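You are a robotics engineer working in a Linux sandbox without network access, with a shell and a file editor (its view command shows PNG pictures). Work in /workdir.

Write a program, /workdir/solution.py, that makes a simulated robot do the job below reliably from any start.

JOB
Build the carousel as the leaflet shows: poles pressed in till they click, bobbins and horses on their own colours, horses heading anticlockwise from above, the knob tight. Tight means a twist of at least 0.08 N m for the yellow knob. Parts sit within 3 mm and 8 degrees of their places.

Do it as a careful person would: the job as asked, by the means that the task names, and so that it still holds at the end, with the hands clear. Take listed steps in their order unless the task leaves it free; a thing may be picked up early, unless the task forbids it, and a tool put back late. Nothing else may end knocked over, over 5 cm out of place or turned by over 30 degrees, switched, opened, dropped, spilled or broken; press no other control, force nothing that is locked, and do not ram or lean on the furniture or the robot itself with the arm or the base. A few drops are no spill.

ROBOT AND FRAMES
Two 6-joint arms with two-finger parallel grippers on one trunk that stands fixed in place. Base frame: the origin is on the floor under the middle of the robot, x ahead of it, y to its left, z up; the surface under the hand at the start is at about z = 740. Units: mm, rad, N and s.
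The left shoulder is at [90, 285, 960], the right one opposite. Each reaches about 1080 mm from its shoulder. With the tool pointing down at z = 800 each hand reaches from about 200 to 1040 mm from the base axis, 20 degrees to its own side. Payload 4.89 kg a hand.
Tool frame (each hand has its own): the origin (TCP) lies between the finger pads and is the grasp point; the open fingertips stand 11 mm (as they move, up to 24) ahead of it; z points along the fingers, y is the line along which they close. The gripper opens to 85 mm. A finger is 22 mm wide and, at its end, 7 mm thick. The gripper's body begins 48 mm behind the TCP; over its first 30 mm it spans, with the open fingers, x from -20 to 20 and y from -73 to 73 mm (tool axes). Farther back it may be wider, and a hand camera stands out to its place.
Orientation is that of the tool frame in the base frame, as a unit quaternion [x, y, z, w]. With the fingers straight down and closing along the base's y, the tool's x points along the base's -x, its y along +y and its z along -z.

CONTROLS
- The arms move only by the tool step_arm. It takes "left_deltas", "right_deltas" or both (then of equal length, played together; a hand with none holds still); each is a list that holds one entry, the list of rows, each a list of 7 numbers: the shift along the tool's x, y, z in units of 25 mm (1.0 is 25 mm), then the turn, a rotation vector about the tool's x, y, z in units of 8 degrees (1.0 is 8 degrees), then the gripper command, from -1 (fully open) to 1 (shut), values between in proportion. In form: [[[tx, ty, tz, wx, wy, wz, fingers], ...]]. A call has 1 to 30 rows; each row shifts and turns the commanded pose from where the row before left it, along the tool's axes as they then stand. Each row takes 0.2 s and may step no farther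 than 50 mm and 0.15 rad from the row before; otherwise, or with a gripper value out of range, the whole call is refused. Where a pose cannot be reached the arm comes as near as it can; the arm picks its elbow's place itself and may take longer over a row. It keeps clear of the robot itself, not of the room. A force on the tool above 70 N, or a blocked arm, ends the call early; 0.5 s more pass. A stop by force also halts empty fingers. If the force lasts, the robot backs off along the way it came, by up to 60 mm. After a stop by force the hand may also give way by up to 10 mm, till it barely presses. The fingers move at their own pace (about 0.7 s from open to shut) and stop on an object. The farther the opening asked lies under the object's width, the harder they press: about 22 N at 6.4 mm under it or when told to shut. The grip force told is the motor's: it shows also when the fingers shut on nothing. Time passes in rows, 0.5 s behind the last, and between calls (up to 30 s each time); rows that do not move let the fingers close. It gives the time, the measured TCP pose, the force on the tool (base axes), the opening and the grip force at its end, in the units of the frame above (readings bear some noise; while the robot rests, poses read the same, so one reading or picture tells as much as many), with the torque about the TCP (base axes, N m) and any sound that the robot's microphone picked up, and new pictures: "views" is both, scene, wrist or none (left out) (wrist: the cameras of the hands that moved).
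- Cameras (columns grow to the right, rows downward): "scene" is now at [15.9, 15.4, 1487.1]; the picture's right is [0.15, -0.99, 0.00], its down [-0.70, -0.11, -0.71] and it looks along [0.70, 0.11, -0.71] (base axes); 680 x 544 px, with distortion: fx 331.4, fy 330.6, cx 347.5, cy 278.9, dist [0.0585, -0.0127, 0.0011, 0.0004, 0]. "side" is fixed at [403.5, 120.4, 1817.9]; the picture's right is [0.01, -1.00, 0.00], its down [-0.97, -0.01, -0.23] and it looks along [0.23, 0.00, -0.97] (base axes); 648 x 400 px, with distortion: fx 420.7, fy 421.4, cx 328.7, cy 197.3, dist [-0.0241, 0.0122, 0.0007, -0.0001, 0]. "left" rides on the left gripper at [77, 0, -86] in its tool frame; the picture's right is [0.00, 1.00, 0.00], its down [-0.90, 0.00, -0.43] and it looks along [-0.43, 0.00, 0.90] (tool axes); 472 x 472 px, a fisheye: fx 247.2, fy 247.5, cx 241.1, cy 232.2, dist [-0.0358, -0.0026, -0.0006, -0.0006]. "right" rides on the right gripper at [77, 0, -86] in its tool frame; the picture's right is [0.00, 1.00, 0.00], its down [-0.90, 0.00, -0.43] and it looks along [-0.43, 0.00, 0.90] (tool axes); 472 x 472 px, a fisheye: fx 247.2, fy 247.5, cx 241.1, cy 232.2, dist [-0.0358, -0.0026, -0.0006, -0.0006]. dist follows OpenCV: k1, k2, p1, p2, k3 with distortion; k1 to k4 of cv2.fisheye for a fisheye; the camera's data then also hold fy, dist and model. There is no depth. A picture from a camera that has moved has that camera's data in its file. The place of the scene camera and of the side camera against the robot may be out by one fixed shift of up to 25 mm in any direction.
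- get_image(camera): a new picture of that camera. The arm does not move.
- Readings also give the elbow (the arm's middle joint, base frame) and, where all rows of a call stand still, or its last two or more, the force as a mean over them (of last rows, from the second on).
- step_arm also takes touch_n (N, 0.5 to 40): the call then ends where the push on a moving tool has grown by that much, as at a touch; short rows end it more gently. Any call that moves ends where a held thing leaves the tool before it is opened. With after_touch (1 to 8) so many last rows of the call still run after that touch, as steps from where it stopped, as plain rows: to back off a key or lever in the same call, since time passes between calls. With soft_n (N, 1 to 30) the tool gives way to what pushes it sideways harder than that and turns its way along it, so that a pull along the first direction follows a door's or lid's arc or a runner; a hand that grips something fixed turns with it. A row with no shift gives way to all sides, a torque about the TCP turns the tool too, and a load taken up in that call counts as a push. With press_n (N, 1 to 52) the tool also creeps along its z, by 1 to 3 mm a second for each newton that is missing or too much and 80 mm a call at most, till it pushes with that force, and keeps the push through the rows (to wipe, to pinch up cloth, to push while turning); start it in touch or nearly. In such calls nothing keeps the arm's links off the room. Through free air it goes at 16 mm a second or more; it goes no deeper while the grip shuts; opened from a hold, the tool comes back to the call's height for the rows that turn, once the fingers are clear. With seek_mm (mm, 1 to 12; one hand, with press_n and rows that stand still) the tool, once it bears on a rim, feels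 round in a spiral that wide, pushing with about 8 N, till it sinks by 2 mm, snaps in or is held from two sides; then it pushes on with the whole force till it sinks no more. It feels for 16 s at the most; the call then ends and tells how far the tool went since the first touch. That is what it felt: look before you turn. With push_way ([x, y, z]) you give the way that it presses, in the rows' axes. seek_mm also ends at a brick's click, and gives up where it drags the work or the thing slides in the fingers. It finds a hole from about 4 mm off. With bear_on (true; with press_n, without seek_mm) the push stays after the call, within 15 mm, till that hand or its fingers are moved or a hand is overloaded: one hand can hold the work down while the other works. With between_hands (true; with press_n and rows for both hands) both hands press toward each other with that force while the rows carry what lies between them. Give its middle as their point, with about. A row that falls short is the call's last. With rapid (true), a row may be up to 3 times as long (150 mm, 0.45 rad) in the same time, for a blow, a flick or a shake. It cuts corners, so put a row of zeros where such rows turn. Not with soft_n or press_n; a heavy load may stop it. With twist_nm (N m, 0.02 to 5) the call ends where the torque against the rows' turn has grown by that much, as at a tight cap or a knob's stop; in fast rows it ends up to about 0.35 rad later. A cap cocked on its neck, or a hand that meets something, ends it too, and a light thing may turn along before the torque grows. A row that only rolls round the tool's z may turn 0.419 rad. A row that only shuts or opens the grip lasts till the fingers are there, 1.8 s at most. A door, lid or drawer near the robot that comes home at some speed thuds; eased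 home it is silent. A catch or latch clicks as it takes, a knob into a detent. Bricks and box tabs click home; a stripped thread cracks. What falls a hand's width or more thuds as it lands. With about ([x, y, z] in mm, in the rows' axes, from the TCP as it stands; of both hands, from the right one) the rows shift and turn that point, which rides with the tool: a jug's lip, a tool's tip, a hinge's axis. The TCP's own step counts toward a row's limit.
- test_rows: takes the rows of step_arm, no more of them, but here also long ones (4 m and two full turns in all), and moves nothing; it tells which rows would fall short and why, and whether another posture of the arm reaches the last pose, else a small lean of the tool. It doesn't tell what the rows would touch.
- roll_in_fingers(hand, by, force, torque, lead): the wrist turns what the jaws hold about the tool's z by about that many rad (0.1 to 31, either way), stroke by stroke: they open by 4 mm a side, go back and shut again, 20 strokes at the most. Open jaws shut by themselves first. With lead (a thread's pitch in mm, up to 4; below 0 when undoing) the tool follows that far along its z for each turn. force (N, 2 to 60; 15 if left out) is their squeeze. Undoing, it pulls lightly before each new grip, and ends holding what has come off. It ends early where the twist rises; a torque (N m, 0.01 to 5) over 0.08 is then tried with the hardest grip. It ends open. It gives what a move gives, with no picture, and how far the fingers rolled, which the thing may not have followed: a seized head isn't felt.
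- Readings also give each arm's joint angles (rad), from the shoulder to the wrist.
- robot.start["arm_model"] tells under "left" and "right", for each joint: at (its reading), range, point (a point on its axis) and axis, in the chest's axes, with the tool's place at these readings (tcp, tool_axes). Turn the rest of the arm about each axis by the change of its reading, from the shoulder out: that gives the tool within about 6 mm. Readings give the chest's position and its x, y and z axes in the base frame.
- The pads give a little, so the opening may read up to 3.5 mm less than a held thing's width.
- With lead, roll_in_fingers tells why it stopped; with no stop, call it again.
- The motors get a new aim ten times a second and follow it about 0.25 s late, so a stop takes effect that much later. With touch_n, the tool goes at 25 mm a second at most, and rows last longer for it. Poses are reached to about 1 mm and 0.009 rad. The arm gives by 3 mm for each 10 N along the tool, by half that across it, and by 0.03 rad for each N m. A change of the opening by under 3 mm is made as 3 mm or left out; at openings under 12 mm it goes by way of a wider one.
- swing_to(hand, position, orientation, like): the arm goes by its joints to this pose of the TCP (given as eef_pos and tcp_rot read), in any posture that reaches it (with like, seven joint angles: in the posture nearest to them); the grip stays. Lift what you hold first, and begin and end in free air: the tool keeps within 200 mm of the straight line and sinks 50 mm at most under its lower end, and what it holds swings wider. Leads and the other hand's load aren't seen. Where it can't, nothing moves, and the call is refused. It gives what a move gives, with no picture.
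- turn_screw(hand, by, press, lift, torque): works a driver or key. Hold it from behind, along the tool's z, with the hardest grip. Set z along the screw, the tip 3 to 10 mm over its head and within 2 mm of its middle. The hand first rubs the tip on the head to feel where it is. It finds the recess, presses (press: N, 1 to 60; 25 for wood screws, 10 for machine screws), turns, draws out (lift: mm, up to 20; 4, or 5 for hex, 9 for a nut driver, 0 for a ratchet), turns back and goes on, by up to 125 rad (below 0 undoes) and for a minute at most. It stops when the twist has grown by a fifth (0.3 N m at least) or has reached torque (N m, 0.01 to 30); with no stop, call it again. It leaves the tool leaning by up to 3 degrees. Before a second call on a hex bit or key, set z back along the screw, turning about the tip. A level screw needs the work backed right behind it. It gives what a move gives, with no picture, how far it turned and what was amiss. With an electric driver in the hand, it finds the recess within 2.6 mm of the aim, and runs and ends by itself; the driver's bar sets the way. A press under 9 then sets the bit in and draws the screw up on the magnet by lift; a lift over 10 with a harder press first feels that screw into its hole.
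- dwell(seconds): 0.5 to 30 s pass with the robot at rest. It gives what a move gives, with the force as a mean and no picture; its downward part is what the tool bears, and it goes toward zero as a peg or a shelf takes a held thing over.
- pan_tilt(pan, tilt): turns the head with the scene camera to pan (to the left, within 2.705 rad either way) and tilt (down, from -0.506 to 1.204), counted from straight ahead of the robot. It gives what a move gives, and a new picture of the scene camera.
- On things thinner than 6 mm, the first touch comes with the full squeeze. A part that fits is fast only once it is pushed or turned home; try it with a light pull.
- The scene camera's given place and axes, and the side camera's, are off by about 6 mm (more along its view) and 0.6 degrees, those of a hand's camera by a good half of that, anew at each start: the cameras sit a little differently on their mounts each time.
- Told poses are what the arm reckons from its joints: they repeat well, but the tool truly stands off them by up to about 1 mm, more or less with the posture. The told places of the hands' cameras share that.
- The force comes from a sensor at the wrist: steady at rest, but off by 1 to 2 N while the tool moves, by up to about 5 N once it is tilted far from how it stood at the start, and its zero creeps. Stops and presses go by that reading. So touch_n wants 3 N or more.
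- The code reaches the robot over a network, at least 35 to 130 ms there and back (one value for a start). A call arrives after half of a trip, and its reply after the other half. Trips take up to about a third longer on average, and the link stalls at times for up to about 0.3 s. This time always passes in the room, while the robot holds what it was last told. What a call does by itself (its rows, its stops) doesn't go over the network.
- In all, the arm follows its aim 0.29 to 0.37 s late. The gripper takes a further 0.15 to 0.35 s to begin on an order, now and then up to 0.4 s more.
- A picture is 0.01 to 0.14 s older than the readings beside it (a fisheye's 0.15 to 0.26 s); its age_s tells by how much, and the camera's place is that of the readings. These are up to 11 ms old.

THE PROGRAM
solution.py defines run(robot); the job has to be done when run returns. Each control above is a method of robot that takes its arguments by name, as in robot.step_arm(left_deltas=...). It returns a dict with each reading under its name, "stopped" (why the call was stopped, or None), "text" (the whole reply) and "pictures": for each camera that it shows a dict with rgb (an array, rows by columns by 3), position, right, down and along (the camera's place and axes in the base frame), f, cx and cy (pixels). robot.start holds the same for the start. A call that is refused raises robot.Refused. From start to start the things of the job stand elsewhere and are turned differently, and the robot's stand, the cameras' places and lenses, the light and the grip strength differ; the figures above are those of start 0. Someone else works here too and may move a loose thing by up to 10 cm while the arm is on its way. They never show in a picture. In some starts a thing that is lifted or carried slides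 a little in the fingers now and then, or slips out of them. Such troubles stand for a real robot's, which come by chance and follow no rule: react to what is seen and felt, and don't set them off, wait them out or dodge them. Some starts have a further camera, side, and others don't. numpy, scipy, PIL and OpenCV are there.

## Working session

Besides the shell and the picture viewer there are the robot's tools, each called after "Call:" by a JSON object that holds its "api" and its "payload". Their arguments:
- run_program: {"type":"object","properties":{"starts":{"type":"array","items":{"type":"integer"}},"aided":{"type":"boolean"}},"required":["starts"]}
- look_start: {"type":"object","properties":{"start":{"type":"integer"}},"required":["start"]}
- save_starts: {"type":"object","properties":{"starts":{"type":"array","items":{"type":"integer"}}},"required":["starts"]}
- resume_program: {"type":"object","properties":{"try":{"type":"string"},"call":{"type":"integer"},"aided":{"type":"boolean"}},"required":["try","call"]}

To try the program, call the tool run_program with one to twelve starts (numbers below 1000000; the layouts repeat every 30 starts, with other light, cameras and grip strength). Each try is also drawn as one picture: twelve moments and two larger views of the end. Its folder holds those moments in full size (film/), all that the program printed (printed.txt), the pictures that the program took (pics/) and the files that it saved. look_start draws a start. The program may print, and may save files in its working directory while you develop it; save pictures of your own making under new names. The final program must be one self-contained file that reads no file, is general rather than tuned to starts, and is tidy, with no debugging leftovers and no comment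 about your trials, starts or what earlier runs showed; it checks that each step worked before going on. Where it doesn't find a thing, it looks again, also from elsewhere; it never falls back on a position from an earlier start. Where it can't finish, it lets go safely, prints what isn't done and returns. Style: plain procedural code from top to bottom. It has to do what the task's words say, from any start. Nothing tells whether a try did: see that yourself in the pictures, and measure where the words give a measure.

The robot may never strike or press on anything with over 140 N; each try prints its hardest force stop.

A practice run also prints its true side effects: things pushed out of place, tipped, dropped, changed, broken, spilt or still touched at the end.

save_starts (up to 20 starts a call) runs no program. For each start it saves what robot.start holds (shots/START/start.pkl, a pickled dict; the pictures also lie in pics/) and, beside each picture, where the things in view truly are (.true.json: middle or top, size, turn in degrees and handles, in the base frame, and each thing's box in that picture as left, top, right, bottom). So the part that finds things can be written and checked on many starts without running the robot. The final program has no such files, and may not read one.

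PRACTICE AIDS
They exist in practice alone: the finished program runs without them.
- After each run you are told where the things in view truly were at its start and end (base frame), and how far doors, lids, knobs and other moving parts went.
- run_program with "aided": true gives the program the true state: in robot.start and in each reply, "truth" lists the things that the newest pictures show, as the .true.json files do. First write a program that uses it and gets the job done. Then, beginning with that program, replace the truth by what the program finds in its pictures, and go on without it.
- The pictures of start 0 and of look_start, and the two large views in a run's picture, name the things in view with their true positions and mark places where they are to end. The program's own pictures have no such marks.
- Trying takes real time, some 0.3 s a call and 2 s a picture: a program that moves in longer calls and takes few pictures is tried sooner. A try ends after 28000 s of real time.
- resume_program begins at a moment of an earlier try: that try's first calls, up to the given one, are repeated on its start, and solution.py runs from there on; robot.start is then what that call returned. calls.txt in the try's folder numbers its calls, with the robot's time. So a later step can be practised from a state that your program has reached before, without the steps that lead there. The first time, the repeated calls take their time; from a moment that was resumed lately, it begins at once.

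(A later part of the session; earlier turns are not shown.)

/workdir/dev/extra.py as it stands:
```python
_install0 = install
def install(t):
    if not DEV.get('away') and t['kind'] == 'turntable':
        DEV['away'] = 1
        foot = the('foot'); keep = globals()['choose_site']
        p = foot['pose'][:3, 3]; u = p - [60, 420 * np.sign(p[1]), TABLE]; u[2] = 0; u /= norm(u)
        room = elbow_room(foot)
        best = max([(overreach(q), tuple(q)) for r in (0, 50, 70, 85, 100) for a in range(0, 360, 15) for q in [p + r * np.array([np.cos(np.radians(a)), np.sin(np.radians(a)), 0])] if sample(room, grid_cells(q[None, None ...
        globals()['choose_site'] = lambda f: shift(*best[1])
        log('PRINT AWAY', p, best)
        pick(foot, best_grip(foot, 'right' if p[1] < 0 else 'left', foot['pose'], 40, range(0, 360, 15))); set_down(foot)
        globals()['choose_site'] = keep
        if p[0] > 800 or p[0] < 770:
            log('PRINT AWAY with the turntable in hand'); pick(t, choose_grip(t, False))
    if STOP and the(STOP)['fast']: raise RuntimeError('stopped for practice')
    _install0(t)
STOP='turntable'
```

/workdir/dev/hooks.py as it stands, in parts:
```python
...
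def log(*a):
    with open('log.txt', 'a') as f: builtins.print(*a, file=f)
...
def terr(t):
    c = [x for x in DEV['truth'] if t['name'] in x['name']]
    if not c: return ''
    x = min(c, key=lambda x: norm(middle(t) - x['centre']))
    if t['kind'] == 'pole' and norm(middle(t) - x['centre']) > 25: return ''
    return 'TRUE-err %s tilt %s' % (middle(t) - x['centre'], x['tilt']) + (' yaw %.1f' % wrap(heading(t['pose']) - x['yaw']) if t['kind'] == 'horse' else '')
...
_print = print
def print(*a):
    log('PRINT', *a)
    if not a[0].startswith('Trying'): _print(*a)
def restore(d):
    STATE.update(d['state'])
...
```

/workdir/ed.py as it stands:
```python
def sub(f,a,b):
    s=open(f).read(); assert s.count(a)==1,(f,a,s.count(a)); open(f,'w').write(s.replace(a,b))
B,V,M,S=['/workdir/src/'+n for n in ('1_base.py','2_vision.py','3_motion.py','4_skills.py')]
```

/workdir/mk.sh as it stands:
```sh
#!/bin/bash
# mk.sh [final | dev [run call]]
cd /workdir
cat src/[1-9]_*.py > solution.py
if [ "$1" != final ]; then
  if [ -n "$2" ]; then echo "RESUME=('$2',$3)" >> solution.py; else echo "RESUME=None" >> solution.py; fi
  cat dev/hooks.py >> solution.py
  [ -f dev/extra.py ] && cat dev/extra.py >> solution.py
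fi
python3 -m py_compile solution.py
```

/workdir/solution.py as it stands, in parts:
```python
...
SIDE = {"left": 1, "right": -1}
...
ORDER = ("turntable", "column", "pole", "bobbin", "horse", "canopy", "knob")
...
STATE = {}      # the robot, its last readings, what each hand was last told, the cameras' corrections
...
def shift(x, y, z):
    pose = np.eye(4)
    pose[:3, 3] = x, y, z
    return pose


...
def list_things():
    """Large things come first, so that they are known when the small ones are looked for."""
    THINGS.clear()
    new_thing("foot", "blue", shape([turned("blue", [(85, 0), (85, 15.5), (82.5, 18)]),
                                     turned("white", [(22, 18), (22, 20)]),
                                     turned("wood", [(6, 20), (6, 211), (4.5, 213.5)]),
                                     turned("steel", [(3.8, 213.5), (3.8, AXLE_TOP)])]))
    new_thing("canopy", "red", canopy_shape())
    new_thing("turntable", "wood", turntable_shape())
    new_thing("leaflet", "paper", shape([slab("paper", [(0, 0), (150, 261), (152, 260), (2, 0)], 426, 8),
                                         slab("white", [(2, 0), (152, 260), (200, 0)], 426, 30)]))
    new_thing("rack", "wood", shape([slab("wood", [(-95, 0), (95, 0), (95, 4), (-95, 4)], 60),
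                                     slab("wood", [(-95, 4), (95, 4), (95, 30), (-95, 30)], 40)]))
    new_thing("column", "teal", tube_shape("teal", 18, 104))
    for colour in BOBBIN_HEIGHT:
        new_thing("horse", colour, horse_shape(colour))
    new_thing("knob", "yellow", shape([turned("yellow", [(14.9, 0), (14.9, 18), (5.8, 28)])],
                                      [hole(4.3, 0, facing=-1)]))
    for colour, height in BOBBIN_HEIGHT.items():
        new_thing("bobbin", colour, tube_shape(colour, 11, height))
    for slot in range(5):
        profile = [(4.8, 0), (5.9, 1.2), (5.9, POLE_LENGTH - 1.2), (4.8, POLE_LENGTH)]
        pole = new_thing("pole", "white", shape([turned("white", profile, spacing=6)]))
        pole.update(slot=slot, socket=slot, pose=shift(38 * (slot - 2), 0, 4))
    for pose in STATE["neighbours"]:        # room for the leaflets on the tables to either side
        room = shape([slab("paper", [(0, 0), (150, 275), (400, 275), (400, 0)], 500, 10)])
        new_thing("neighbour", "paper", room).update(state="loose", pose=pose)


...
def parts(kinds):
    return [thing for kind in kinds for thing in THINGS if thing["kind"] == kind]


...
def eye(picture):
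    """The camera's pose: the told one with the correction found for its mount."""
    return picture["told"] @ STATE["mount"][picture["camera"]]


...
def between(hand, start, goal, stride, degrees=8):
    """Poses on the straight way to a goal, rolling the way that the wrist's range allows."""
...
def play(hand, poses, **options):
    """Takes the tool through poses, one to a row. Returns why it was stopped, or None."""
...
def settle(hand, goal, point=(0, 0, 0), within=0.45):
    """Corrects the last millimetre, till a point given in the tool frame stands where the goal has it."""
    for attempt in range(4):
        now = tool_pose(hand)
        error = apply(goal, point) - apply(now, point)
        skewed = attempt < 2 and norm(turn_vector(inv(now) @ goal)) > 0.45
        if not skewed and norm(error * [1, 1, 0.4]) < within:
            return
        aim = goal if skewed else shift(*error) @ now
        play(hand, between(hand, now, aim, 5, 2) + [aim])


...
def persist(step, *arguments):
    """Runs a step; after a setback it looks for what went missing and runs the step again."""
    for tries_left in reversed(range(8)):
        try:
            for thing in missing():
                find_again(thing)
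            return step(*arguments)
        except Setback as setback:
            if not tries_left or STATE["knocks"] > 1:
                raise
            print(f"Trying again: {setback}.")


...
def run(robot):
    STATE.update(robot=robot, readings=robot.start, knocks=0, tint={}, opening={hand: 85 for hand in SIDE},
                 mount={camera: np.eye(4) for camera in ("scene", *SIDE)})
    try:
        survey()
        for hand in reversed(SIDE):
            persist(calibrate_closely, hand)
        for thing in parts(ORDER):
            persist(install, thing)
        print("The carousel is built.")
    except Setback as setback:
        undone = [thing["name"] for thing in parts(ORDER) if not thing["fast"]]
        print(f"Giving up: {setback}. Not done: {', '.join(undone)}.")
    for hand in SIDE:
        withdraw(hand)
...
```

```bash
cd /workdir; rm dev/extra.py; cat > e.py <<'E'
from ed import *
sub(B,'''    for slot in range(5):
''','''    for slot, ordinal in enumerate(("first", "second", "third", "fourth", "fifth")):
''')
sub(B,'''pole.update(slot=slot, socket=slot,''','''pole.update(name=f"{ordinal} pole", slot=slot, socket=slot,''')
sub(S,'''    STATE.update(robot=robot, readings=robot.start, knocks=0, tint={}, opening={hand: 85 for hand in SIDE},
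                 mount={camera: np.eye(4) for camera in ("scene", *SIDE)})
''','''    STATE.update(robot=robot, readings=robot.start, knocks=0, tint={}, neighbours=[],
                 opening={hand: 85 for hand in SIDE}, mount={camera: np.eye(4) for camera in ("scene", *SIDE)})
    list_things()
''')
sub(S,'''    except Setback as setback:
        undone = [thing["name"] for thing in parts(ORDER) if not thing["fast"]]
        print(f"Giving up: {setback}. Not''','''    except Exception as trouble:
        undone = [thing["name"] for thing in parts(ORDER) if not thing["fast"]]
        print(f"Giving up: {trouble}. Not''')
sub(S,'''        except Setback as setback:
            print(f"Withdrawing: {setback}.")''','''        except Exception as trouble:
            print(f"Trouble withdrawing the {hand} hand: {trouble}.")''')
sub('dev/hooks.py',"if t['name'] in x['name']]","if (t['kind'] if t['kind'] == 'pole' else t['name']) in x['name']]")
sub('dev/hooks.py',"    if not a[0].startswith('Trying'): _print(*a)","    if not a[0].startswith('Trying'): _print(*a)\n    if a[0].startswith(('Giving','Trouble')): log(traceback.format_exc())")
E
python3 e.py; ./mk.sh final; python3 - <<'E'
import ast,re,collections
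s=open('/workdir/solution.py').read(); t=ast.parse(s)
names=collections.Counter(n.id for n in ast.walk(t) if isinstance(n,ast.Name) and isinstance(n.ctx,ast.Load))
for n in t.body:
    ids=[]
    if isinstance(n,(ast.FunctionDef,ast.ClassDef)): ids=[n.name]
    elif isinstance(n,ast.Assign): ids=[x.id for x in ast.walk(n.targets[0]) if isinstance(x,ast.Name)]
    elif isinstance(n,(ast.Import,ast.ImportFrom)): ids=[a.asname or a.name for a in n.names]
    for i in ids:
        if not names[i]: print('unused',i)
top={n.name for n in t.body if isinstance(n,ast.FunctionDef)}
for f in t.body:
    if isinstance(f,ast.FunctionDef):
        st={x.id for x in ast.walk(f) if isinstance(x,ast.Name) and isinstance(x.ctx,ast.Store)}|{a.arg for x in ast.walk(f) if isinstance(x,ast.arguments) for a in x.args}
        ld={x.id for x in ast.walk(f) if isinstance(x,ast.Name) and isinstance(x.ctx,ast.Load)}
        if st-ld-{'_'}: print('unused local',f.name,st-ld)
        if st&top: print('shadow',f.name,st&top)
print(max(map(len,s.splitlines())), len(s.splitlines()))
print([l.strip() for l in s.splitlines() if '#' in l and '-----' not in l])
E
grep -n -i "trial\|start\b\|truth\|open(" solution.py | head -30
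```

```text
unused run
shadow settle {'aim'}
119 1757
["ARM_BASE = np.array([60.0, 420.0, 960.0])       # where the left arm's first two joint axes meet", 'SEAT = {"turntable": 19.5, "column": 55.5, "canopy": 160.0, "knob": 212.0}     # heights on the axle', 'CAMERA, CAMERA_AXIS = (77, 0, -86), (-0.43, 0, 0.9)      # in the tool frame', '# Range of hue (degrees) and least saturation, in a picture balanced on the grey table.', 'THINGS = []     # all that is known to stand on the table, sit on the carousel or lie in a hand', "STATE = {}      # the robot, its last readings, what each hand was last told, the cameras' corrections", 'for pose in STATE["neighbours"]:        # room for the leaflets on the tables to either side', 'if colour == "white":       # narrow, and brighter than the table round about', 'gently = bool(load) and held_by(hand)["kind"] == "pole"     # a pole that falls with any speed rolls far', 'merit -= abs(tilt) / 4 + 8 * (thing["kind"] == "horse" and angle == 180)    # head hides bore', 'merit += 3 * (kind not in SMALL) * tool[:2, 0] @ ahead      # the camera sees past a large part', 'for horse in parts(["horse"] * (thing["kind"] == "canopy")):      # another part may have nudged one']
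422:        start, ends = apply(back, viewpoint), apply(back, points)
423:        rays = ends - start
425:            along = np.clip(rays @ (piece["centre"] - start) / (rays ** 2).sum(1), 0, 1)
426:            near = norm(start + along[:, None] * rays - piece["centre"], axis=1) < piece["radius"] + margin + 2
429:                a, b = normals @ start + offsets, ends[near] @ normals.T + offsets
497:                trial = pivot @ shift(x, y, 0) @ turn(0, 0, angle * degrees_per_mm) @ inv(pivot) @ pose
498:                score = overlap(thing, trial, views)
500:                    best, pose = score, trial
701:                trials = np.vstack([six, six + chance.normal(size=(1500, 6)) * spread * scale])
702:                cells = np.clip((2 * slopes[few] @ trials.T + 48.5).astype(int), 0, 96)
704:                six = trials[(scores - 0.004 * ((trials / spread) ** 2).sum(1)).argmax()]
732:    trial = dict(thing, pose=pose)
733:    fit([trial], pictures, [2, 2, 1, 2, 2, 4])
734:    return np.mean([fit([trial], [picture], np.zeros(6)) for picture in pictures])
833:def between(hand, start, goal, stride, degrees=8):
835:    axis = np.cross(start[:3, 2], goal[:3, 2])
836:    tilt = axis / (norm(axis) + 1e-12) * np.degrees(np.arctan2(norm(axis), start[:3, 2] @ goal[:3, 2]))
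837:    roll = heading(inv(turn(*tilt) @ start) @ goal)
838:    first, last = posture(hand, start), posture(hand, goal)
841:    way = goal[:3, 3] - start[:3, 3]
843:    attitude = shift(*-start[:3, 3]) @ start
844:    return [shift(*start[:3, 3] + way * s) @ turn(*tilt * s) @ attitude @ turn(0, 0, roll * s)
848:def tracks(hand, start, goal, stride):
851:    straight = between(hand, start, goal, 5)
852:    stops = [start, straight[len(straight) // 3], straight[2 * len(straight) // 3], goal]
863:        poses = [shift(*offset, 0) @ stop for offset, stop in zip(offsets[index], stops)] if index else [start, goal]
864:        yield [start] + [pose for a, b in zip(poses, poses[1:]) for pose in between(hand, a, b, stride)]
870:    start, opening, load = tool_pose(hand), reading(hand, "width"), load_of(hand)
885:    ends = [(max(room(end), -20), end) for end in (start, goal)]
888:    level, far = min(start[2, 3], goal[2, 3]), apart(start, goal) > 150
```

```bash
cd /workdir; cat > e.py <<'E'
from ed import *
sub(M,'''        aim = goal if skewed else shift(*error) @ now
        play(hand, between(hand, now, aim, 5, 2) + [aim])''','''        target = goal if skewed else shift(*error) @ now
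        play(hand, between(hand, now, target, 5, 2) + [target])''')
E
python3 e.py; ./mk.sh final; tail -22 solution.py; ls runs/029_start89 runs/029_start89/pics | head -30; tail -5 runs/029_start89/calls.txt | cut -c1-300
```

```text
                put_down(held_by(hand))
            return park(hand)
        except Exception as trouble:
            print(f"Trouble withdrawing the {hand} hand: {trouble}.")


def run(robot):
    STATE.update(robot=robot, readings=robot.start, knocks=0, tint={}, neighbours=[],
                 opening={hand: 85 for hand in SIDE}, mount={camera: np.eye(4) for camera in ("scene", *SIDE)})
    list_things()
    try:
        survey()
        for hand in reversed(SIDE):
            persist(calibrate_closely, hand)
        for thing in parts(ORDER):
            persist(install, thing)
        print("The carousel is built.")
    except Exception as trouble:
        undone = [thing["name"] for thing in parts(ORDER) if not thing["fast"]]
        print(f"Giving up: {trouble}. Not done: {', '.join(undone)}.")
    for hand in SIDE:
        withdraw(hand)
runs/029_start89:
calls.txt
film
film.png
log.txt
pics
printed.txt
snap
solution.py

runs/029_start89/pics:
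000_left.json
000_left.png
000_right.json
000_right.png
000_scene.json
000_scene.png
000_side.json
000_side.png
004_scene.json
004_scene.png
008_left.json
008_left.png
011_left.json
011_left.png
015_left.json
015_left.png
019_left.json
019_left.png
025_right.json
866 1947.5 s roll_in_fingers
867 1973.6 s roll_in_fingers
868 1975.1 s step_arm
869 1976.7 s step_arm
870 1983.5 s step_arm
```

Call:
{"api": "run_program", "payload": {"starts": [1005,1106,1207,1308,1409,1510,1611,1712,1813,1914]}}

```text
start 1005: the program ran to its end; ended at 1674 s after 707 calls; force stops 0; side effects: none; picture: runs/032_start1005/film.png
truly, at the start (base frame, mm): carousel foot middle [736.0, -32.0, 853.0], turned -90.0 degrees; carousel turntable middle [729.0, 219.0, 758.0], turned -9.0 degrees; centre column middle [568.0, 96.0, 792.0], turned -16.0 degrees; red bobbin middle [649.0, -208.0, 750.0], turned 155.0 degrees; red horse middle [520.0, -59.0, 769.0], turned -93.0 degrees; yellow bobbin middle [620.0, -280.0, 761.0], turned -154.0 degrees; yellow horse middle [586.0, 26.0, 769.0], turned -5.0 degrees; green bobbin middle [568.0, -29.0, 753.0], turned 137.0 degrees; green horse middle [525.0, 413.0, 769.0], turned 63.0 degrees; purple bobbin middle [613.0, -114.0, 758.0], turned 18.0 degrees; purple horse middle [553.0, 189.0, 769.0], turned -172.0 degrees; orange bobbin middle [560.0, -303.0, 755.0], turned -43.0 degrees; orange horse middle [570.0, 275.0, 769.0], turned -125.0 degrees; striped canopy middle [803.0, -244.0, 766.0], turned -82.0 degrees; white pole middle [640.0, -433.0, 805.0], turned -108.0 degrees; white pole middle [676.0, -445.0, 805.0], turned -108.0 degrees
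truly, at the end (base frame, mm): carousel foot middle [736.0, -32.0, 853.0], turned -90.0 degrees; carousel turntable middle [736.0, -32.0, 777.0], turned 141.0 degrees; centre column middle [736.0, -32.0, 848.0], turned -23.0 degrees; red bobbin middle [779.0, 23.0, 795.0], turned 171.0 degrees; red horse middle [777.0, 24.0, 821.0], turned 141.0 degrees; yellow bobbin middle [697.0, 27.0, 806.0], turned -143.0 degrees; yellow horse middle [695.0, 26.0, 843.0], turned -146.0 degrees; green bobbin middle [668.0, -51.0, 798.0], turned 131.0 degrees; green horse middle [669.0, -52.0, 827.0], turned -74.0 degrees; purple bobbin middle [732.0, -102.0, 803.0], turned 22.0 degrees; purple horse middle [734.0, -102.0, 837.0], turned -3.0 degrees; orange bobbin middle [801.0, -57.0, 801.0], turned -18.0 degrees; orange horse middle [802.0, -54.0, 832.0], turned 69.0 degrees; striped canopy middle [736.0, -31.0, 926.0], turned -141.0 degrees; white pole middle [801.0, -56.0, 832.0], turned -81.0 degrees; white pole middle [668.0, -50.0, 832.0], turned -44.0 degrees
The carousel is built.

start 1106: the program ran to its end; ended at 1692 s after 726 calls; force stops 0; side effects: none; picture: runs/032_start1106/film.png
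truly, at the start (base frame, mm): carousel foot middle [580.0, -85.0, 853.0], turned -90.0 degrees; carousel turntable middle [631.0, 223.0, 758.0], turned -88.0 degrees; centre column middle [701.0, 394.0, 792.0], turned -112.0 degrees; red bobbin middle [498.0, -317.0, 750.0], turned -169.0 degrees; red horse middle [460.0, 204.0, 769.0], turned -114.0 degrees; yellow bobbin middle [387.0, -255.0, 761.0], turned -54.0 degrees; yellow horse middle [698.0, 35.0, 769.0], turned -10.0 degrees; green bobbin middle [533.0, -217.0, 753.0], turned -176.0 degrees; green horse middle [507.0, 430.0, 769.0], turned 151.0 degrees; purple bobbin middle [383.0, -390.0, 758.0], turned 126.0 degrees; purple horse middle [458.0, -237.0, 769.0], turned -143.0 degrees; orange bobbin middle [445.0, -510.0, 755.0], turned 114.0 degrees; orange horse middle [395.0, 365.0, 769.0], turned -40.0 degrees; striped canopy middle [665.0, -310.0, 766.0], turned 177.0 degrees; white pole middle [502.0, -503.0, 805.0], turned -83.0 degrees; white pole middle [540.0, -499.0, 805.0], turned -83.0 degrees
truly, at the end (base frame, mm): carousel foot middle [580.0, -84.0, 853.0], turned -91.0 degrees; carousel turntable middle [580.0, -84.0, 777.0], turned -9.0 degrees; centre column middle [580.0, -84.0, 848.0], turned 169.0 degrees; red bobbin middle [569.0, -153.0, 795.0], turned -127.0 degrees; red horse middle [571.0, -153.0, 821.0], turned -7.0 degrees; yellow bobbin middle [642.0, -116.0, 806.0], turned -51.0 degrees; yellow horse middle [643.0, -115.0, 843.0], turned 63.0 degrees; green horse middle [629.0, -32.0, 827.0], turned 134.0 degrees; purple bobbin middle [548.0, -21.0, 803.0], turned -157.0 degrees; purple horse middle [546.0, -22.0, 837.0], turned -154.0 degrees; orange bobbin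 middle [512.0, -95.0, 801.0], turned 157.0 degrees; orange horse middle [511.0, -97.0, 832.0], turned -81.0 degrees; striped canopy middle [580.0, -83.0, 926.0], turned 121.0 degrees; white pole middle [569.0, -153.0, 832.0], turned -39.0 degrees; white pole middle [642.0, -116.0, 832.0], turned -67.0 degrees; white pole middle [630.0, -35.0, 832.0], turned -70.0 degrees
Trying again: the column slid in the fingers.
The carousel is built.

start 1207: the program ran to its end; ended at 1722 s after 740 calls; force stops 0; side effects: none; picture: runs/032_start1207/film.png
truly, at the start (base frame, mm): carousel foot middle [645.0, -87.0, 853.0], turned -89.0 degrees; carousel turntable middle [724.0, 149.0, 758.0], turned 86.0 degrees; centre column middle [578.0, 186.0, 792.0], turned 124.0 degrees; red bobbin middle [534.0, -301.0, 750.0], turned -141.0 degrees; red horse middle [525.0, 78.0, 769.0], turned -16.0 degrees; yellow bobbin middle [578.0, -504.0, 761.0], turned -135.0 degrees; yellow horse middle [867.0, -108.0, 769.0], turned 166.0 degrees; green bobbin middle [548.0, -418.0, 753.0], turned -89.0 degrees; green horse middle [592.0, 288.0, 769.0], turned 164.0 degrees; purple bobbin middle [549.0, -224.0, 758.0], turned 36.0 degrees; purple horse middle [496.0, 203.0, 769.0], turned -7.0 degrees; orange bobbin middle [547.0, -553.0, 755.0], turned 85.0 degrees; orange horse middle [511.0, -144.0, 769.0], turned 129.0 degrees; striped canopy middle [686.0, -312.0, 766.0], turned -176.0 degrees; white pole middle [637.0, -521.0, 805.0], turned -81.0 degrees; white pole middle [675.0, -515.0, 805.0], turned -81.0 degrees
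truly, at the end (base frame, mm): carousel foot middle [646.0, -88.0, 853.0], turned -89.0 degrees; carousel turntable middle [645.0, -88.0, 777.0], turned 116.0 degrees; centre column middle [645.0, -88.0, 848.0], turned 109.0 degrees; red bobbin middle [708.0, -57.0, 795.0], turned -160.0 degrees; red horse middle [707.0, -56.0, 821.0], turned 117.0 degrees; yellow bobbin middle [635.0, -19.0, 806.0], turned -47.0 degrees; yellow horse middle [633.0, -20.0, 843.0], turned -173.0 degrees; green bobbin middle [576.0, -77.0, 798.0], turned -59.0 degrees; green horse middle [577.0, -80.0, 827.0], turned -100.0 degrees; purple bobbin middle [613.0, -150.0, 803.0], turned 53.0 degrees; purple horse middle [615.0, -151.0, 837.0], turned -26.0 degrees; orange bobbin middle [694.0, -138.0, 801.0], turned 175.0 degrees; orange horse middle [697.0, -137.0, 832.0], turned 44.0 degrees; striped canopy middle [646.0, -88.0, 926.0], turned 118.0 degrees; white pole middle [635.0, -19.0, 832.0], turned -41.0 degrees; white pole middle [576.0, -77.0, 832.0], turned -49.0 degrees
The carousel is built.

start 1308: the program ran to its end; ended at 1934 s after 820 calls; force stops 0; side effects: none; picture: runs/032_start1308/film.png
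truly, at the start (base frame, mm): carousel foot middle [796.0, -94.0, 853.0], turned -97.0 degrees; carousel turntable middle [822.0, 162.0, 758.0], turned -70.0 degrees; centre column middle [922.0, 378.0, 792.0], turned 54.0 degrees; red bobbin middle [653.0, -303.0, 750.0], turned -103.0 degrees; red horse middle [619.0, 212.0, 769.0], turned 9.0 degrees; yellow bobbin middle [669.0, -85.0, 761.0], turned -66.0 degrees; yellow horse middle [601.0, 116.0, 769.0], turned -153.0 degrees; green bobbin middle [596.0, -272.0, 753.0], turned -155.0 degrees; green horse middle [616.0, 283.0, 769.0], turned -153.0 degrees; purple bobbin middle [977.0, -491.0, 758.0], turned 171.0 degrees; purple horse middle [592.0, -187.0, 769.0], turned -172.0 degrees; orange bobbin middle [595.0, -38.0, 755.0], turned 145.0 degrees; orange horse middle [762.0, 417.0, 769.0], turned -89.0 degrees; striped canopy middle [792.0, -315.0, 766.0], turned -85.0 degrees; white pole middle [717.0, -527.0, 805.0], turned -71.0 degrees; white pole middle [752.0, -514.0, 805.0], turned -71.0 degrees
truly, at the end (base frame, mm): carousel foot middle [797.0, -93.0, 853.0], turned -100.0 degrees; carousel turntable middle [797.0, -93.0, 777.0], turned -71.0 degrees; centre column middle [797.0, -93.0, 848.0], turned 25.0 degrees; red bobbin middle [731.0, -117.0, 795.0], turned -80.0 degrees; red horse middle [731.0, -119.0, 821.0], turned -69.0 degrees; yellow bobbin middle [799.0, -163.0, 806.0], turned -111.0 degrees; yellow horse middle [800.0, -163.0, 843.0], turned 3.0 degrees; green horse middle [865.0, -110.0, 827.0], turned 73.0 degrees; purple bobbin middle [836.0, -36.0, 803.0], turned 115.0 degrees; purple horse middle [835.0, -34.0, 837.0], turned 146.0 degrees; orange bobbin middle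 [754.0, -38.0, 801.0], turned 170.0 degrees; orange horse middle [751.0, -39.0, 832.0], turned -144.0 degrees; striped canopy middle [797.0, -93.0, 926.0], turned -160.0 degrees; white pole middle [731.0, -117.0, 832.0], turned -41.0 degrees; white pole middle [798.0, -163.0, 832.0], turned -49.0 degrees; white pole middle [864.0, -113.0, 832.0], turned -48.0 degrees
Trying again: not where it was: green bobbin.
Trying again: not where it was: green horse.
The carousel is built.

start 1409: the program ran to its end; ended at 1994 s after 871 calls; force stops 0; side effects: none; picture: runs/032_start1409/film.png
truly, at the start (base frame, mm): carousel foot middle [700.0, -81.0, 853.0], turned -90.0 degrees; carousel turntable middle [711.0, 187.0, 758.0], turned -174.0 degrees; centre column middle [544.0, 399.0, 792.0], turned 157.0 degrees; red bobbin middle [525.0, 105.0, 750.0], turned 151.0 degrees; red horse middle [531.0, 165.0, 769.0], turned -154.0 degrees; yellow bobbin middle [595.0, -210.0, 761.0], turned -176.0 degrees; yellow horse middle [504.0, 323.0, 769.0], turned 49.0 degrees; green bobbin middle [580.0, -446.0, 753.0], turned 156.0 degrees; green horse middle [697.0, 431.0, 769.0], turned -119.0 degrees; purple bobbin middle [461.0, -341.0, 758.0], turned 90.0 degrees; purple horse middle [539.0, -80.0, 769.0], turned 52.0 degrees; orange bobbin middle [467.0, -151.0, 755.0], turned 98.0 degrees; orange horse middle [689.0, 338.0, 769.0], turned -13.0 degrees; striped canopy middle [930.0, -224.0, 766.0], turned 84.0 degrees; white pole middle [676.0, -482.0, 805.0], turned -103.0 degrees; white pole middle [713.0, -490.0, 805.0], turned -103.0 degrees
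truly, at the end (base frame, mm): carousel foot middle [700.0, -81.0, 853.0], turned -90.0 degrees; carousel turntable middle [700.0, -81.0, 777.0], turned -143.0 degrees; centre column middle [700.0, -81.0, 848.0], turned 98.0 degrees; red bobbin middle [658.0, -26.0, 795.0], turned 136.0 degrees; red horse middle [655.0, -27.0, 821.0], turned -142.0 degrees; yellow bobbin middle [633.0, -104.0, 806.0], turned 178.0 degrees; yellow horse middle [635.0, -105.0, 843.0], turned -69.0 degrees; green bobbin middle [700.0, -151.0, 798.0], turned -157.0 degrees; green horse middle [703.0, -151.0, 827.0], turned 3.0 degrees; purple bobbin middle [767.0, -102.0, 803.0], turned 136.0 degrees; purple horse middle [767.0, -100.0, 837.0], turned 76.0 degrees; orange bobbin middle [739.0, -24.0, 801.0], turned 98.0 degrees; orange horse middle [737.0, -22.0, 832.0], turned 145.0 degrees; striped canopy middle [699.0, -81.0, 926.0], turned 135.0 degrees; white pole middle [740.0, -24.0, 832.0], turned -65.0 degrees; white pole middle [658.0, -25.0, 832.0], turned -93.0 degrees
Trying again: not where it was: red bobbin.
Trying again: the red horse is not quite where it was.
Trying again: the red horse slid in the fingers.
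The carousel is built.

start 1510: the program ran to its end; ended at 1677 s after 737 calls; force stops 0; side effects: none; picture: runs/032_start1510/film.png
truly, at the start (base frame, mm): carousel foot middle [728.0, -140.0, 853.0], turned -91.0 degrees; carousel turntable middle [774.0, 114.0, 758.0], turned -71.0 degrees; centre column middle [764.0, 366.0, 792.0], turned 161.0 degrees; red bobbin middle [521.0, -94.0, 750.0], turned 115.0 degrees; red horse middle [556.0, 304.0, 769.0], turned -45.0 degrees; yellow bobbin middle [743.0, -626.0, 761.0], turned 99.0 degrees; yellow horse middle [547.0, 210.0, 769.0], turned 101.0 degrees; green bobbin middle [597.0, -192.0, 753.0], turned 145.0 degrees; green horse middle [641.0, 272.0, 769.0], turned -179.0 degrees; purple bobbin middle [575.0, -488.0, 758.0], turned -16.0 degrees; purple horse middle [533.0, 110.0, 769.0], turned -143.0 degrees; orange bobbin middle [642.0, -414.0, 755.0], turned 72.0 degrees; orange horse middle [798.0, 283.0, 769.0], turned 27.0 degrees; striped canopy middle [845.0, -353.0, 766.0], turned -8.0 degrees; white pole middle [664.0, -520.0, 805.0], turned -90.0 degrees; white pole middle [702.0, -520.0, 805.0], turned -90.0 degrees
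truly, at the end (base frame, mm): carousel foot middle [728.0, -139.0, 853.0], turned -91.0 degrees; carousel turntable middle [728.0, -139.0, 777.0], turned -74.0 degrees; centre column middle [728.0, -139.0, 848.0], turned 114.0 degrees; red bobbin middle [660.0, -159.0, 795.0], turned 103.0 degrees; red horse middle [661.0, -161.0, 821.0], turned -74.0 degrees; yellow bobbin middle [725.0, -209.0, 806.0], turned -164.0 degrees; yellow horse middle [727.0, -209.0, 843.0], turned -1.0 degrees; green bobbin middle [794.0, -163.0, 798.0], turned -109.0 degrees; green horse middle [795.0, -161.0, 827.0], turned 70.0 degrees; purple bobbin middle [771.0, -85.0, 803.0], turned 17.0 degrees; purple horse middle [769.0, -83.0, 837.0], turned 146.0 degrees; orange bobbin middle [689.0, -82.0, 801.0], turned 50.0 degrees; orange horse middle [687.0, -83.0, 832.0], turned -145.0 degrees; striped canopy middle [728.0, -139.0, 926.0], turned -64.0 degrees; white pole middle [660.0, -159.0, 832.0], turned -63.0 degrees; white pole middle [725.0, -209.0, 832.0], turned -52.0 degrees
Trying again: not where it was: canopy.
The carousel is built.

start 1611: the program ran to its end; ended at 2028 s after 883 calls; force stops 0; side effects: none; picture: runs/032_start1611/film.png
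truly, at the start (base frame, mm): carousel foot middle [780.0, -135.0, 853.0], turned -90.0 degrees; carousel turntable middle [793.0, 113.0, 758.0], turned 91.0 degrees; centre column middle [933.0, 324.0, 792.0], turned -150.0 degrees; red bobbin middle [572.0, -469.0, 750.0], turned 52.0 degrees; red horse middle [615.0, -264.0, 769.0], turned -117.0 degrees; yellow bobbin middle [804.0, -402.0, 761.0], turned 149.0 degrees; yellow horse middle [605.0, -71.0, 769.0], turned -94.0 degrees; green bobbin middle [731.0, -299.0, 753.0], turned 171.0 degrees; green horse middle [740.0, 332.0, 769.0], turned 20.0 degrees; purple bobbin middle [653.0, -451.0, 758.0], turned -116.0 degrees; purple horse middle [627.0, 33.0, 769.0], turned -132.0 degrees; orange bobbin middle [549.0, -137.0, 755.0], turned 164.0 degrees; orange horse middle [591.0, 163.0, 769.0], turned 135.0 degrees; striped canopy middle [979.0, -349.0, 766.0], turned -7.0 degrees; white pole middle [658.0, -534.0, 805.0], turned -111.0 degrees; white pole middle [693.0, -547.0, 805.0], turned -111.0 degrees
truly, at the end (base frame, mm): carousel foot middle [781.0, -135.0, 853.0], turned -91.0 degrees; carousel turntable middle [781.0, -134.0, 777.0], turned 37.0 degrees; centre column middle [780.0, -134.0, 848.0], turned 124.0 degrees; red bobbin middle [822.0, -190.0, 795.0], turned -13.0 degrees; red horse middle [824.0, -188.0, 821.0], turned 40.0 degrees; yellow bobbin middle [847.0, -111.0, 806.0], turned 109.0 degrees; yellow horse middle [846.0, -108.0, 843.0], turned 108.0 degrees; green bobbin middle [779.0, -64.0, 798.0], turned 148.0 degrees; green horse middle [776.0, -64.0, 827.0], turned -178.0 degrees; purple bobbin middle [714.0, -114.0, 803.0], turned -143.0 degrees; purple horse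 middle [713.0, -116.0, 837.0], turned -105.0 degrees; orange bobbin middle [741.0, -192.0, 801.0], turned 67.0 degrees; orange horse middle [742.0, -193.0, 832.0], turned -33.0 degrees; striped canopy middle [780.0, -135.0, 926.0], turned -29.0 degrees; white pole middle [779.0, -64.0, 832.0], turned -99.0 degrees; white pole middle [714.0, -114.0, 832.0], turned -137.0 degrees
Trying again: the column slid in the fingers.
Trying again: not where it was: column.
Trying again: the red horse slid in the fingers.
Trying again: the purple horse slipped out of the fingers.
Trying again: the purple horse is not quite where it was.
Trying again: the carousel does not stand as it did.
Trying again: the purple horse slid in the fingers.
Trying again: the purple horse slid in the fingers.
Trying again: the carousel does not stand as it did.
The carousel is built.

start 1712: the program ran to its end; ended at 1680 s after 715 calls; force stops 0; side effects: none; picture: runs/032_start1712/film.png
truly, at the start (base frame, mm): carousel foot middle [688.0, 21.0, 853.0], turned -92.0 degrees; carousel turntable middle [734.0, 224.0, 758.0], turned 2.0 degrees; centre column middle [592.0, 179.0, 792.0], turned 31.0 degrees; red bobbin middle [846.0, -38.0, 750.0], turned 129.0 degrees; red horse middle [573.0, 327.0, 769.0], turned 148.0 degrees; yellow bobbin middle [503.0, 130.0, 761.0], turned 126.0 degrees; yellow horse middle [523.0, -121.0, 769.0], turned -94.0 degrees; green bobbin middle [467.0, -86.0, 753.0], turned 109.0 degrees; green horse middle [508.0, 206.0, 769.0], turned -57.0 degrees; purple bobbin middle [485.0, -253.0, 758.0], turned -177.0 degrees; purple horse middle [719.0, 439.0, 769.0], turned -160.0 degrees; orange bobbin middle [514.0, -197.0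, 755.0], turned -11.0 degrees; orange horse middle [545.0, 76.0, 769.0], turned 175.0 degrees; striped canopy middle [678.0, -199.0, 766.0], turned 179.0 degrees; white pole middle [698.0, -356.0, 805.0], turned -113.0 degrees; white pole middle [733.0, -371.0, 805.0], turned -113.0 degrees
truly, at the end (base frame, mm): carousel foot middle [688.0, 21.0, 853.0], turned -92.0 degrees; carousel turntable middle [688.0, 21.0, 777.0], turned 10.0 degrees; centre column middle [688.0, 21.0, 848.0], turned 12.0 degrees; red bobbin middle [700.0, -48.0, 795.0], turned 112.0 degrees; red horse middle [701.0, -48.0, 821.0], turned 10.0 degrees; yellow bobbin middle [757.0, 10.0, 806.0], turned 71.0 degrees; yellow horse middle [757.0, 14.0, 843.0], turned 82.0 degrees; green bobbin middle [718.0, 83.0, 798.0], turned 130.0 degrees; green horse middle [716.0, 84.0, 827.0], turned 154.0 degrees; purple bobbin middle [637.0, 70.0, 803.0], turned -142.0 degrees; purple horse middle [636.0, 68.0, 837.0], turned -134.0 degrees; orange bobbin middle [625.0, -12.0, 801.0], turned -30.0 degrees; orange horse middle [627.0, -14.0, 832.0], turned -62.0 degrees; striped canopy middle [688.0, 21.0, 926.0], turned 83.0 degrees; white pole middle [719.0, 83.0, 832.0], turned -75.0 degrees; white pole middle [637.0, 69.0, 832.0], turned -84.0 degrees
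The carousel is built.

start 1813: the program ran to its end; ended at 1656 s after 728 calls; force stops 0; side effects: none; picture: runs/032_start1813/film.png
truly, at the start (base frame, mm): carousel foot middle [698.0, 15.0, 853.0], turned 3.0 degrees; carousel turntable middle [771.0, 280.0, 758.0], turned 173.0 degrees; centre column middle [833.0, 434.0, 792.0], turned -132.0 degrees; red bobbin middle [658.0, -135.0, 750.0], turned -64.0 degrees; red horse middle [620.0, 256.0, 769.0], turned 100.0 degrees; yellow bobbin middle [893.0, -320.0, 761.0], turned 167.0 degrees; yellow horse middle [681.0, 473.0, 769.0], turned 69.0 degrees; green bobbin middle [808.0, -221.0, 753.0], turned -154.0 degrees; green horse middle [569.0, 349.0, 769.0], turned 141.0 degrees; purple bobbin middle [677.0, -179.0, 758.0], turned 149.0 degrees; purple horse middle [553.0, 198.0, 769.0], turned -89.0 degrees; orange bobbin middle [548.0, 52.0, 755.0], turned -124.0 degrees; orange horse middle [549.0, 475.0, 769.0], turned -74.0 degrees; striped canopy middle [982.0, -85.0, 766.0], turned -123.0 degrees; white pole middle [665.0, -350.0, 805.0], turned -96.0 degrees; white pole middle [702.0, -354.0, 805.0], turned -96.0 degrees
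truly, at the end (base frame, mm): carousel foot middle [698.0, 16.0, 853.0], turned 3.0 degrees; carousel turntable middle [698.0, 15.0, 777.0], turned -78.0 degrees; centre column middle [698.0, 15.0, 848.0], turned -150.0 degrees; red bobbin middle [629.0, 1.0, 795.0], turned -18.0 degrees; red horse middle [629.0, -2.0, 821.0], turned -79.0 degrees; yellow bobbin middle [690.0, -54.0, 806.0], turned -137.0 degrees; yellow horse middle [692.0, -55.0, 843.0], turned -4.0 degrees; green bobbin middle [762.0, -14.0, 798.0], turned -134.0 degrees; green horse middle [763.0, -11.0, 827.0], turned 65.0 degrees; purple bobbin middle [745.0, 67.0, 803.0], turned -169.0 degrees; purple horse middle [743.0, 69.0, 837.0], turned 137.0 degrees; orange bobbin middle [664.0, 76.0, 801.0], turned -152.0 degrees; orange horse middle [661.0, 75.0, 832.0], turned -150.0 degrees; striped canopy middle [699.0, 15.0, 926.0], turned -128.0 degrees; white pole middle [663.0, 76.0, 832.0], turned -20.0 degrees; white pole middle [630.0, 1.0, 832.0], turned -48.0 degrees
Trying again: not where it was: purple bobbin.
The carousel is built.

start 1914: the program ran to its end; ended at 1629 s after 723 calls; force stops 0; side effects: none; picture: runs/032_start1914/film.png
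truly, at the start (base frame, mm): carousel foot middle [694.0, 21.0, 853.0], turned -90.0 degrees; carousel turntable middle [717.0, 252.0, 758.0], turned -74.0 degrees; centre column middle [724.0, 532.0, 792.0], turned -82.0 degrees; red bobbin middle [538.0, 17.0, 750.0], turned 121.0 degrees; red horse middle [543.0, 141.0, 769.0], turned 11.0 degrees; yellow bobbin middle [464.0, -322.0, 761.0], turned 61.0 degrees; yellow horse middle [531.0, 228.0, 769.0], turned 141.0 degrees; green bobbin middle [578.0, -267.0, 753.0], turned -112.0 degrees; green horse middle [524.0, 463.0, 769.0], turned 177.0 degrees; purple bobbin middle [549.0, 94.0, 758.0], turned 27.0 degrees; purple horse middle [468.0, 161.0, 769.0], turned -87.0 degrees; orange bobbin middle [511.0, -152.0, 755.0], turned -60.0 degrees; orange horse middle [796.0, 432.0, 769.0], turned -5.0 degrees; striped canopy middle [720.0, -187.0, 766.0], turned -90.0 degrees; white pole middle [546.0, -417.0, 805.0], turned -74.0 degrees; white pole middle [583.0, -407.0, 805.0], turned -74.0 degrees
truly, at the end (base frame, mm): carousel foot middle [694.0, 21.0, 853.0], turned -90.0 degrees; carousel turntable middle [694.0, 21.0, 777.0], turned -69.0 degrees; centre column middle [694.0, 21.0, 848.0], turned -137.0 degrees; red bobbin middle [630.0, -4.0, 795.0], turned 123.0 degrees; red horse middle [629.0, -7.0, 821.0], turned -69.0 degrees; yellow bobbin middle [698.0, -49.0, 806.0], turned 118.0 degrees; yellow horse middle [701.0, -49.0, 843.0], turned 4.0 degrees; green bobbin middle [761.0, 4.0, 798.0], turned -71.0 degrees; green horse middle [763.0, 6.0, 827.0], turned 76.0 degrees; purple bobbin middle [731.0, 80.0, 803.0], turned 36.0 degrees; purple horse middle [730.0, 81.0, 837.0], turned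 148.0 degrees; orange bobbin middle [649.0, 76.0, 801.0], turned -46.0 degrees; orange horse middle [648.0, 74.0, 832.0], turned -138.0 degrees; striped canopy middle [694.0, 21.0, 926.0], turned -163.0 degrees; white pole middle [732.0, 80.0, 832.0], turned -41.0 degrees; white pole middle [650.0, 75.0, 832.0], turned -10.0 degrees
Trying again: not where it was: purple bobbin.
The carousel is built.
```

```bash
cd /workdir; cat src/[1-9]_*.py | cmp - solution.py && cmp solution.py runs/032_start1611/solution.py && echo same; ls runs/032_start1611/film; python3 - <<'E'
import glob,cv2,numpy as np,os
ims=[]
for d in sorted(glob.glob('runs/032_*')):
    f=sorted(glob.glob(d+'/film/*.png'))
    print(d, [os.path.basename(x) for x in f][-3:], cv2.imread(f[-1]).shape)
E
```

```text
same
00_0s.png
01_47s.png
02_119s.png
03_197s.png
04_289s.png
05_467s.png
06_648s.png
07_950s.png
08_1111s.png
09_1369s.png
10_1602s.png
11_2028s.png
runs/032_start1005 ['09_1194s.png', '10_1479s.png', '11_1674s.png'] (400, 640, 3)
runs/032_start1106 ['09_1211s.png', '10_1488s.png', '11_1692s.png'] (400, 640, 3)
runs/032_start1207 ['09_1188s.png', '10_1467s.png', '11_1722s.png'] (400, 640, 3)
runs/032_start1308 ['09_1395s.png', '10_1629s.png', '11_1934s.png'] (400, 640, 3)
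runs/032_start1409 ['09_1364s.png', '10_1681s.png', '11_1994s.png'] (400, 640, 3)
runs/032_start1510 ['09_1183s.png', '10_1465s.png', '11_1677s.png'] (400, 640, 3)
runs/032_start1611 ['09_1369s.png', '10_1602s.png', '11_2028s.png'] (400, 640, 3)
runs/032_start1712 ['09_1153s.png', '10_1427s.png', '11_1680s.png'] (400, 640, 3)
runs/032_start1813 ['09_1191s.png', '10_1470s.png', '11_1656s.png'] (400, 640, 3)
runs/032_start1914 ['09_1130s.png', '10_1395s.png', '11_1629s.png'] (400, 640, 3)
```

View /workdir/runs/032_start1611/film.png

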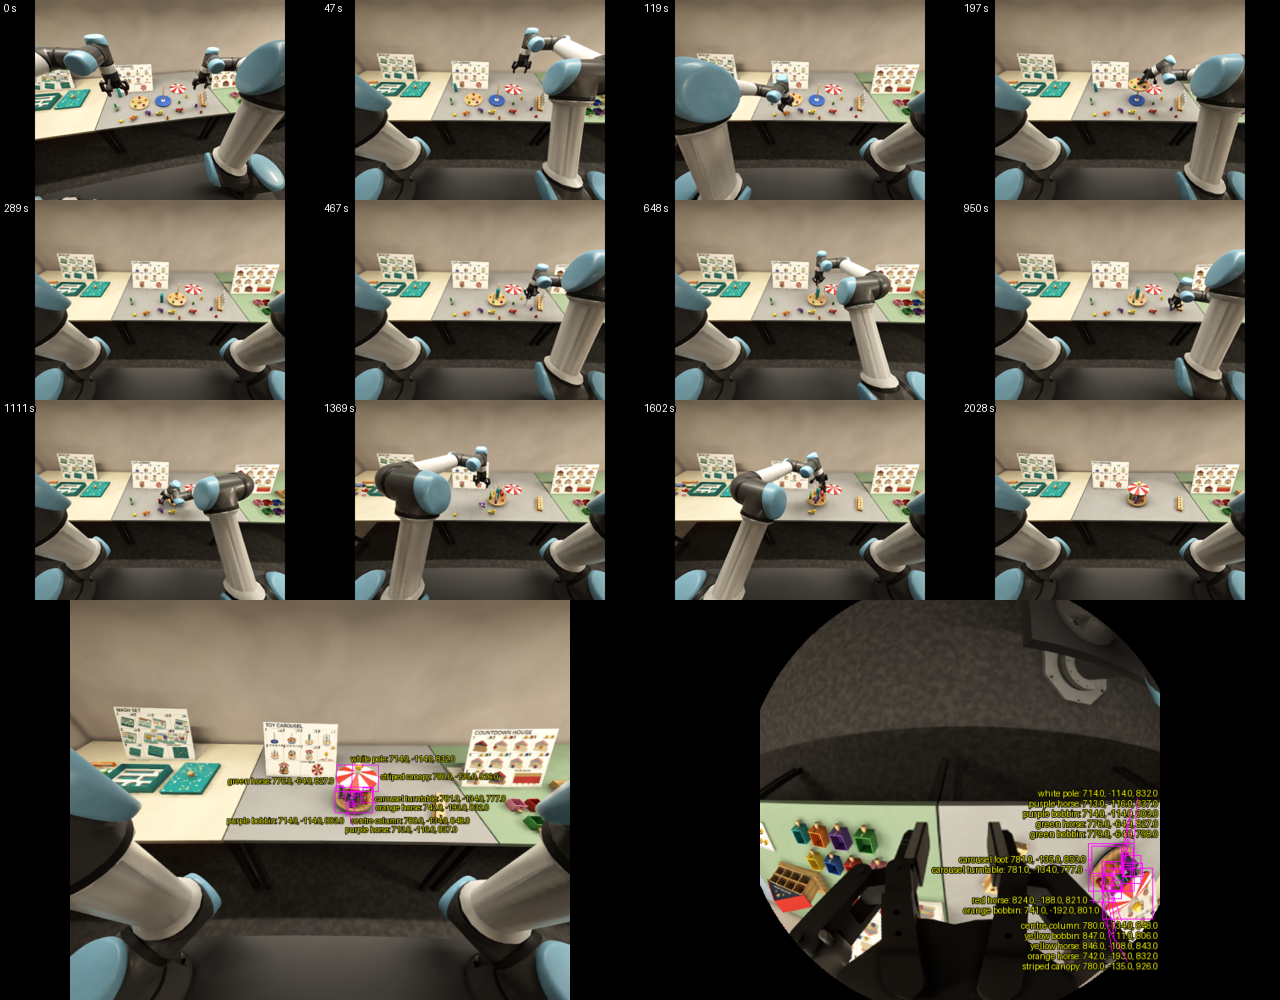

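```bash
cd /workdir; python3 - <<'E'
import glob,cv2,numpy as np,os
ims=[]
for d in sorted(glob.glob('runs/032_*')):
    im=cv2.imread(sorted(glob.glob(d+'/film/*.png'))[-1])
    c=cv2.resize(im[110:270,220:460],None,fx=1.6,fy=1.6,interpolation=cv2.INTER_CUBIC)
    cv2.putText(c,d[-4:],(5,20),0,0.6,(255,255,255),2); ims.append(c)
ims+= [np.zeros_like(ims[0])]*2
cv2.imwrite('v.png',np.vstack([np.hstack(ims[i:i+4]) for i in range(0,12,4)]))
calls={int(l.split()[0]):float(l.split()[1]) for l in open('runs/032_start1611/calls.txt') if l.split()[0].isdigit()}
P=[(int(os.path.basename(f).split('_')[0]),f) for f in sorted(glob.glob('runs/032_start1611/pics/*.png'))]
P=[(n,f) for n,f in P if 1380<calls.get(n,0)<1800]
print(len(P),[(n,round(calls[n])) for n,f in P])
ims=[]
for n,f in P[:35]:
    c=cv2.resize(cv2.imread(f),(236,236),interpolation=cv2.INTER_AREA); cv2.putText(c,str(n),(2,14),0,0.5,(255,255,255),1); ims.append(c)
ims+=[np.zeros_like(ims[0])]*(-len(ims)%7)
cv2.imwrite('v2.png',np.vstack([np.hstack(ims[i:i+7]) for i in range(0,len(ims),7)]))
E
```

```text
36 [(640, 1388), (643, 1394), (658, 1424), (663, 1438), (666, 1442), (675, 1457), (678, 1461), (684, 1475), (688, 1479), (691, 1488), (695, 1498), (698, 1503), (701, 1506), (705, 1511), (708, 1516), (716, 1539), (726, 1552), (729, 1558), (732, 1567), (741, 1577), (744, 1582), (747, 1590), (756, 1610), (759, 1613), (768, 1624), (771, 1635), (780, 1652), (783, 1658), (791, 1680), (794, 1694), (797, 1696), (812, 1744), (816, 1753), (819, 1757), (831, 1780), (834, 1783)]
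```

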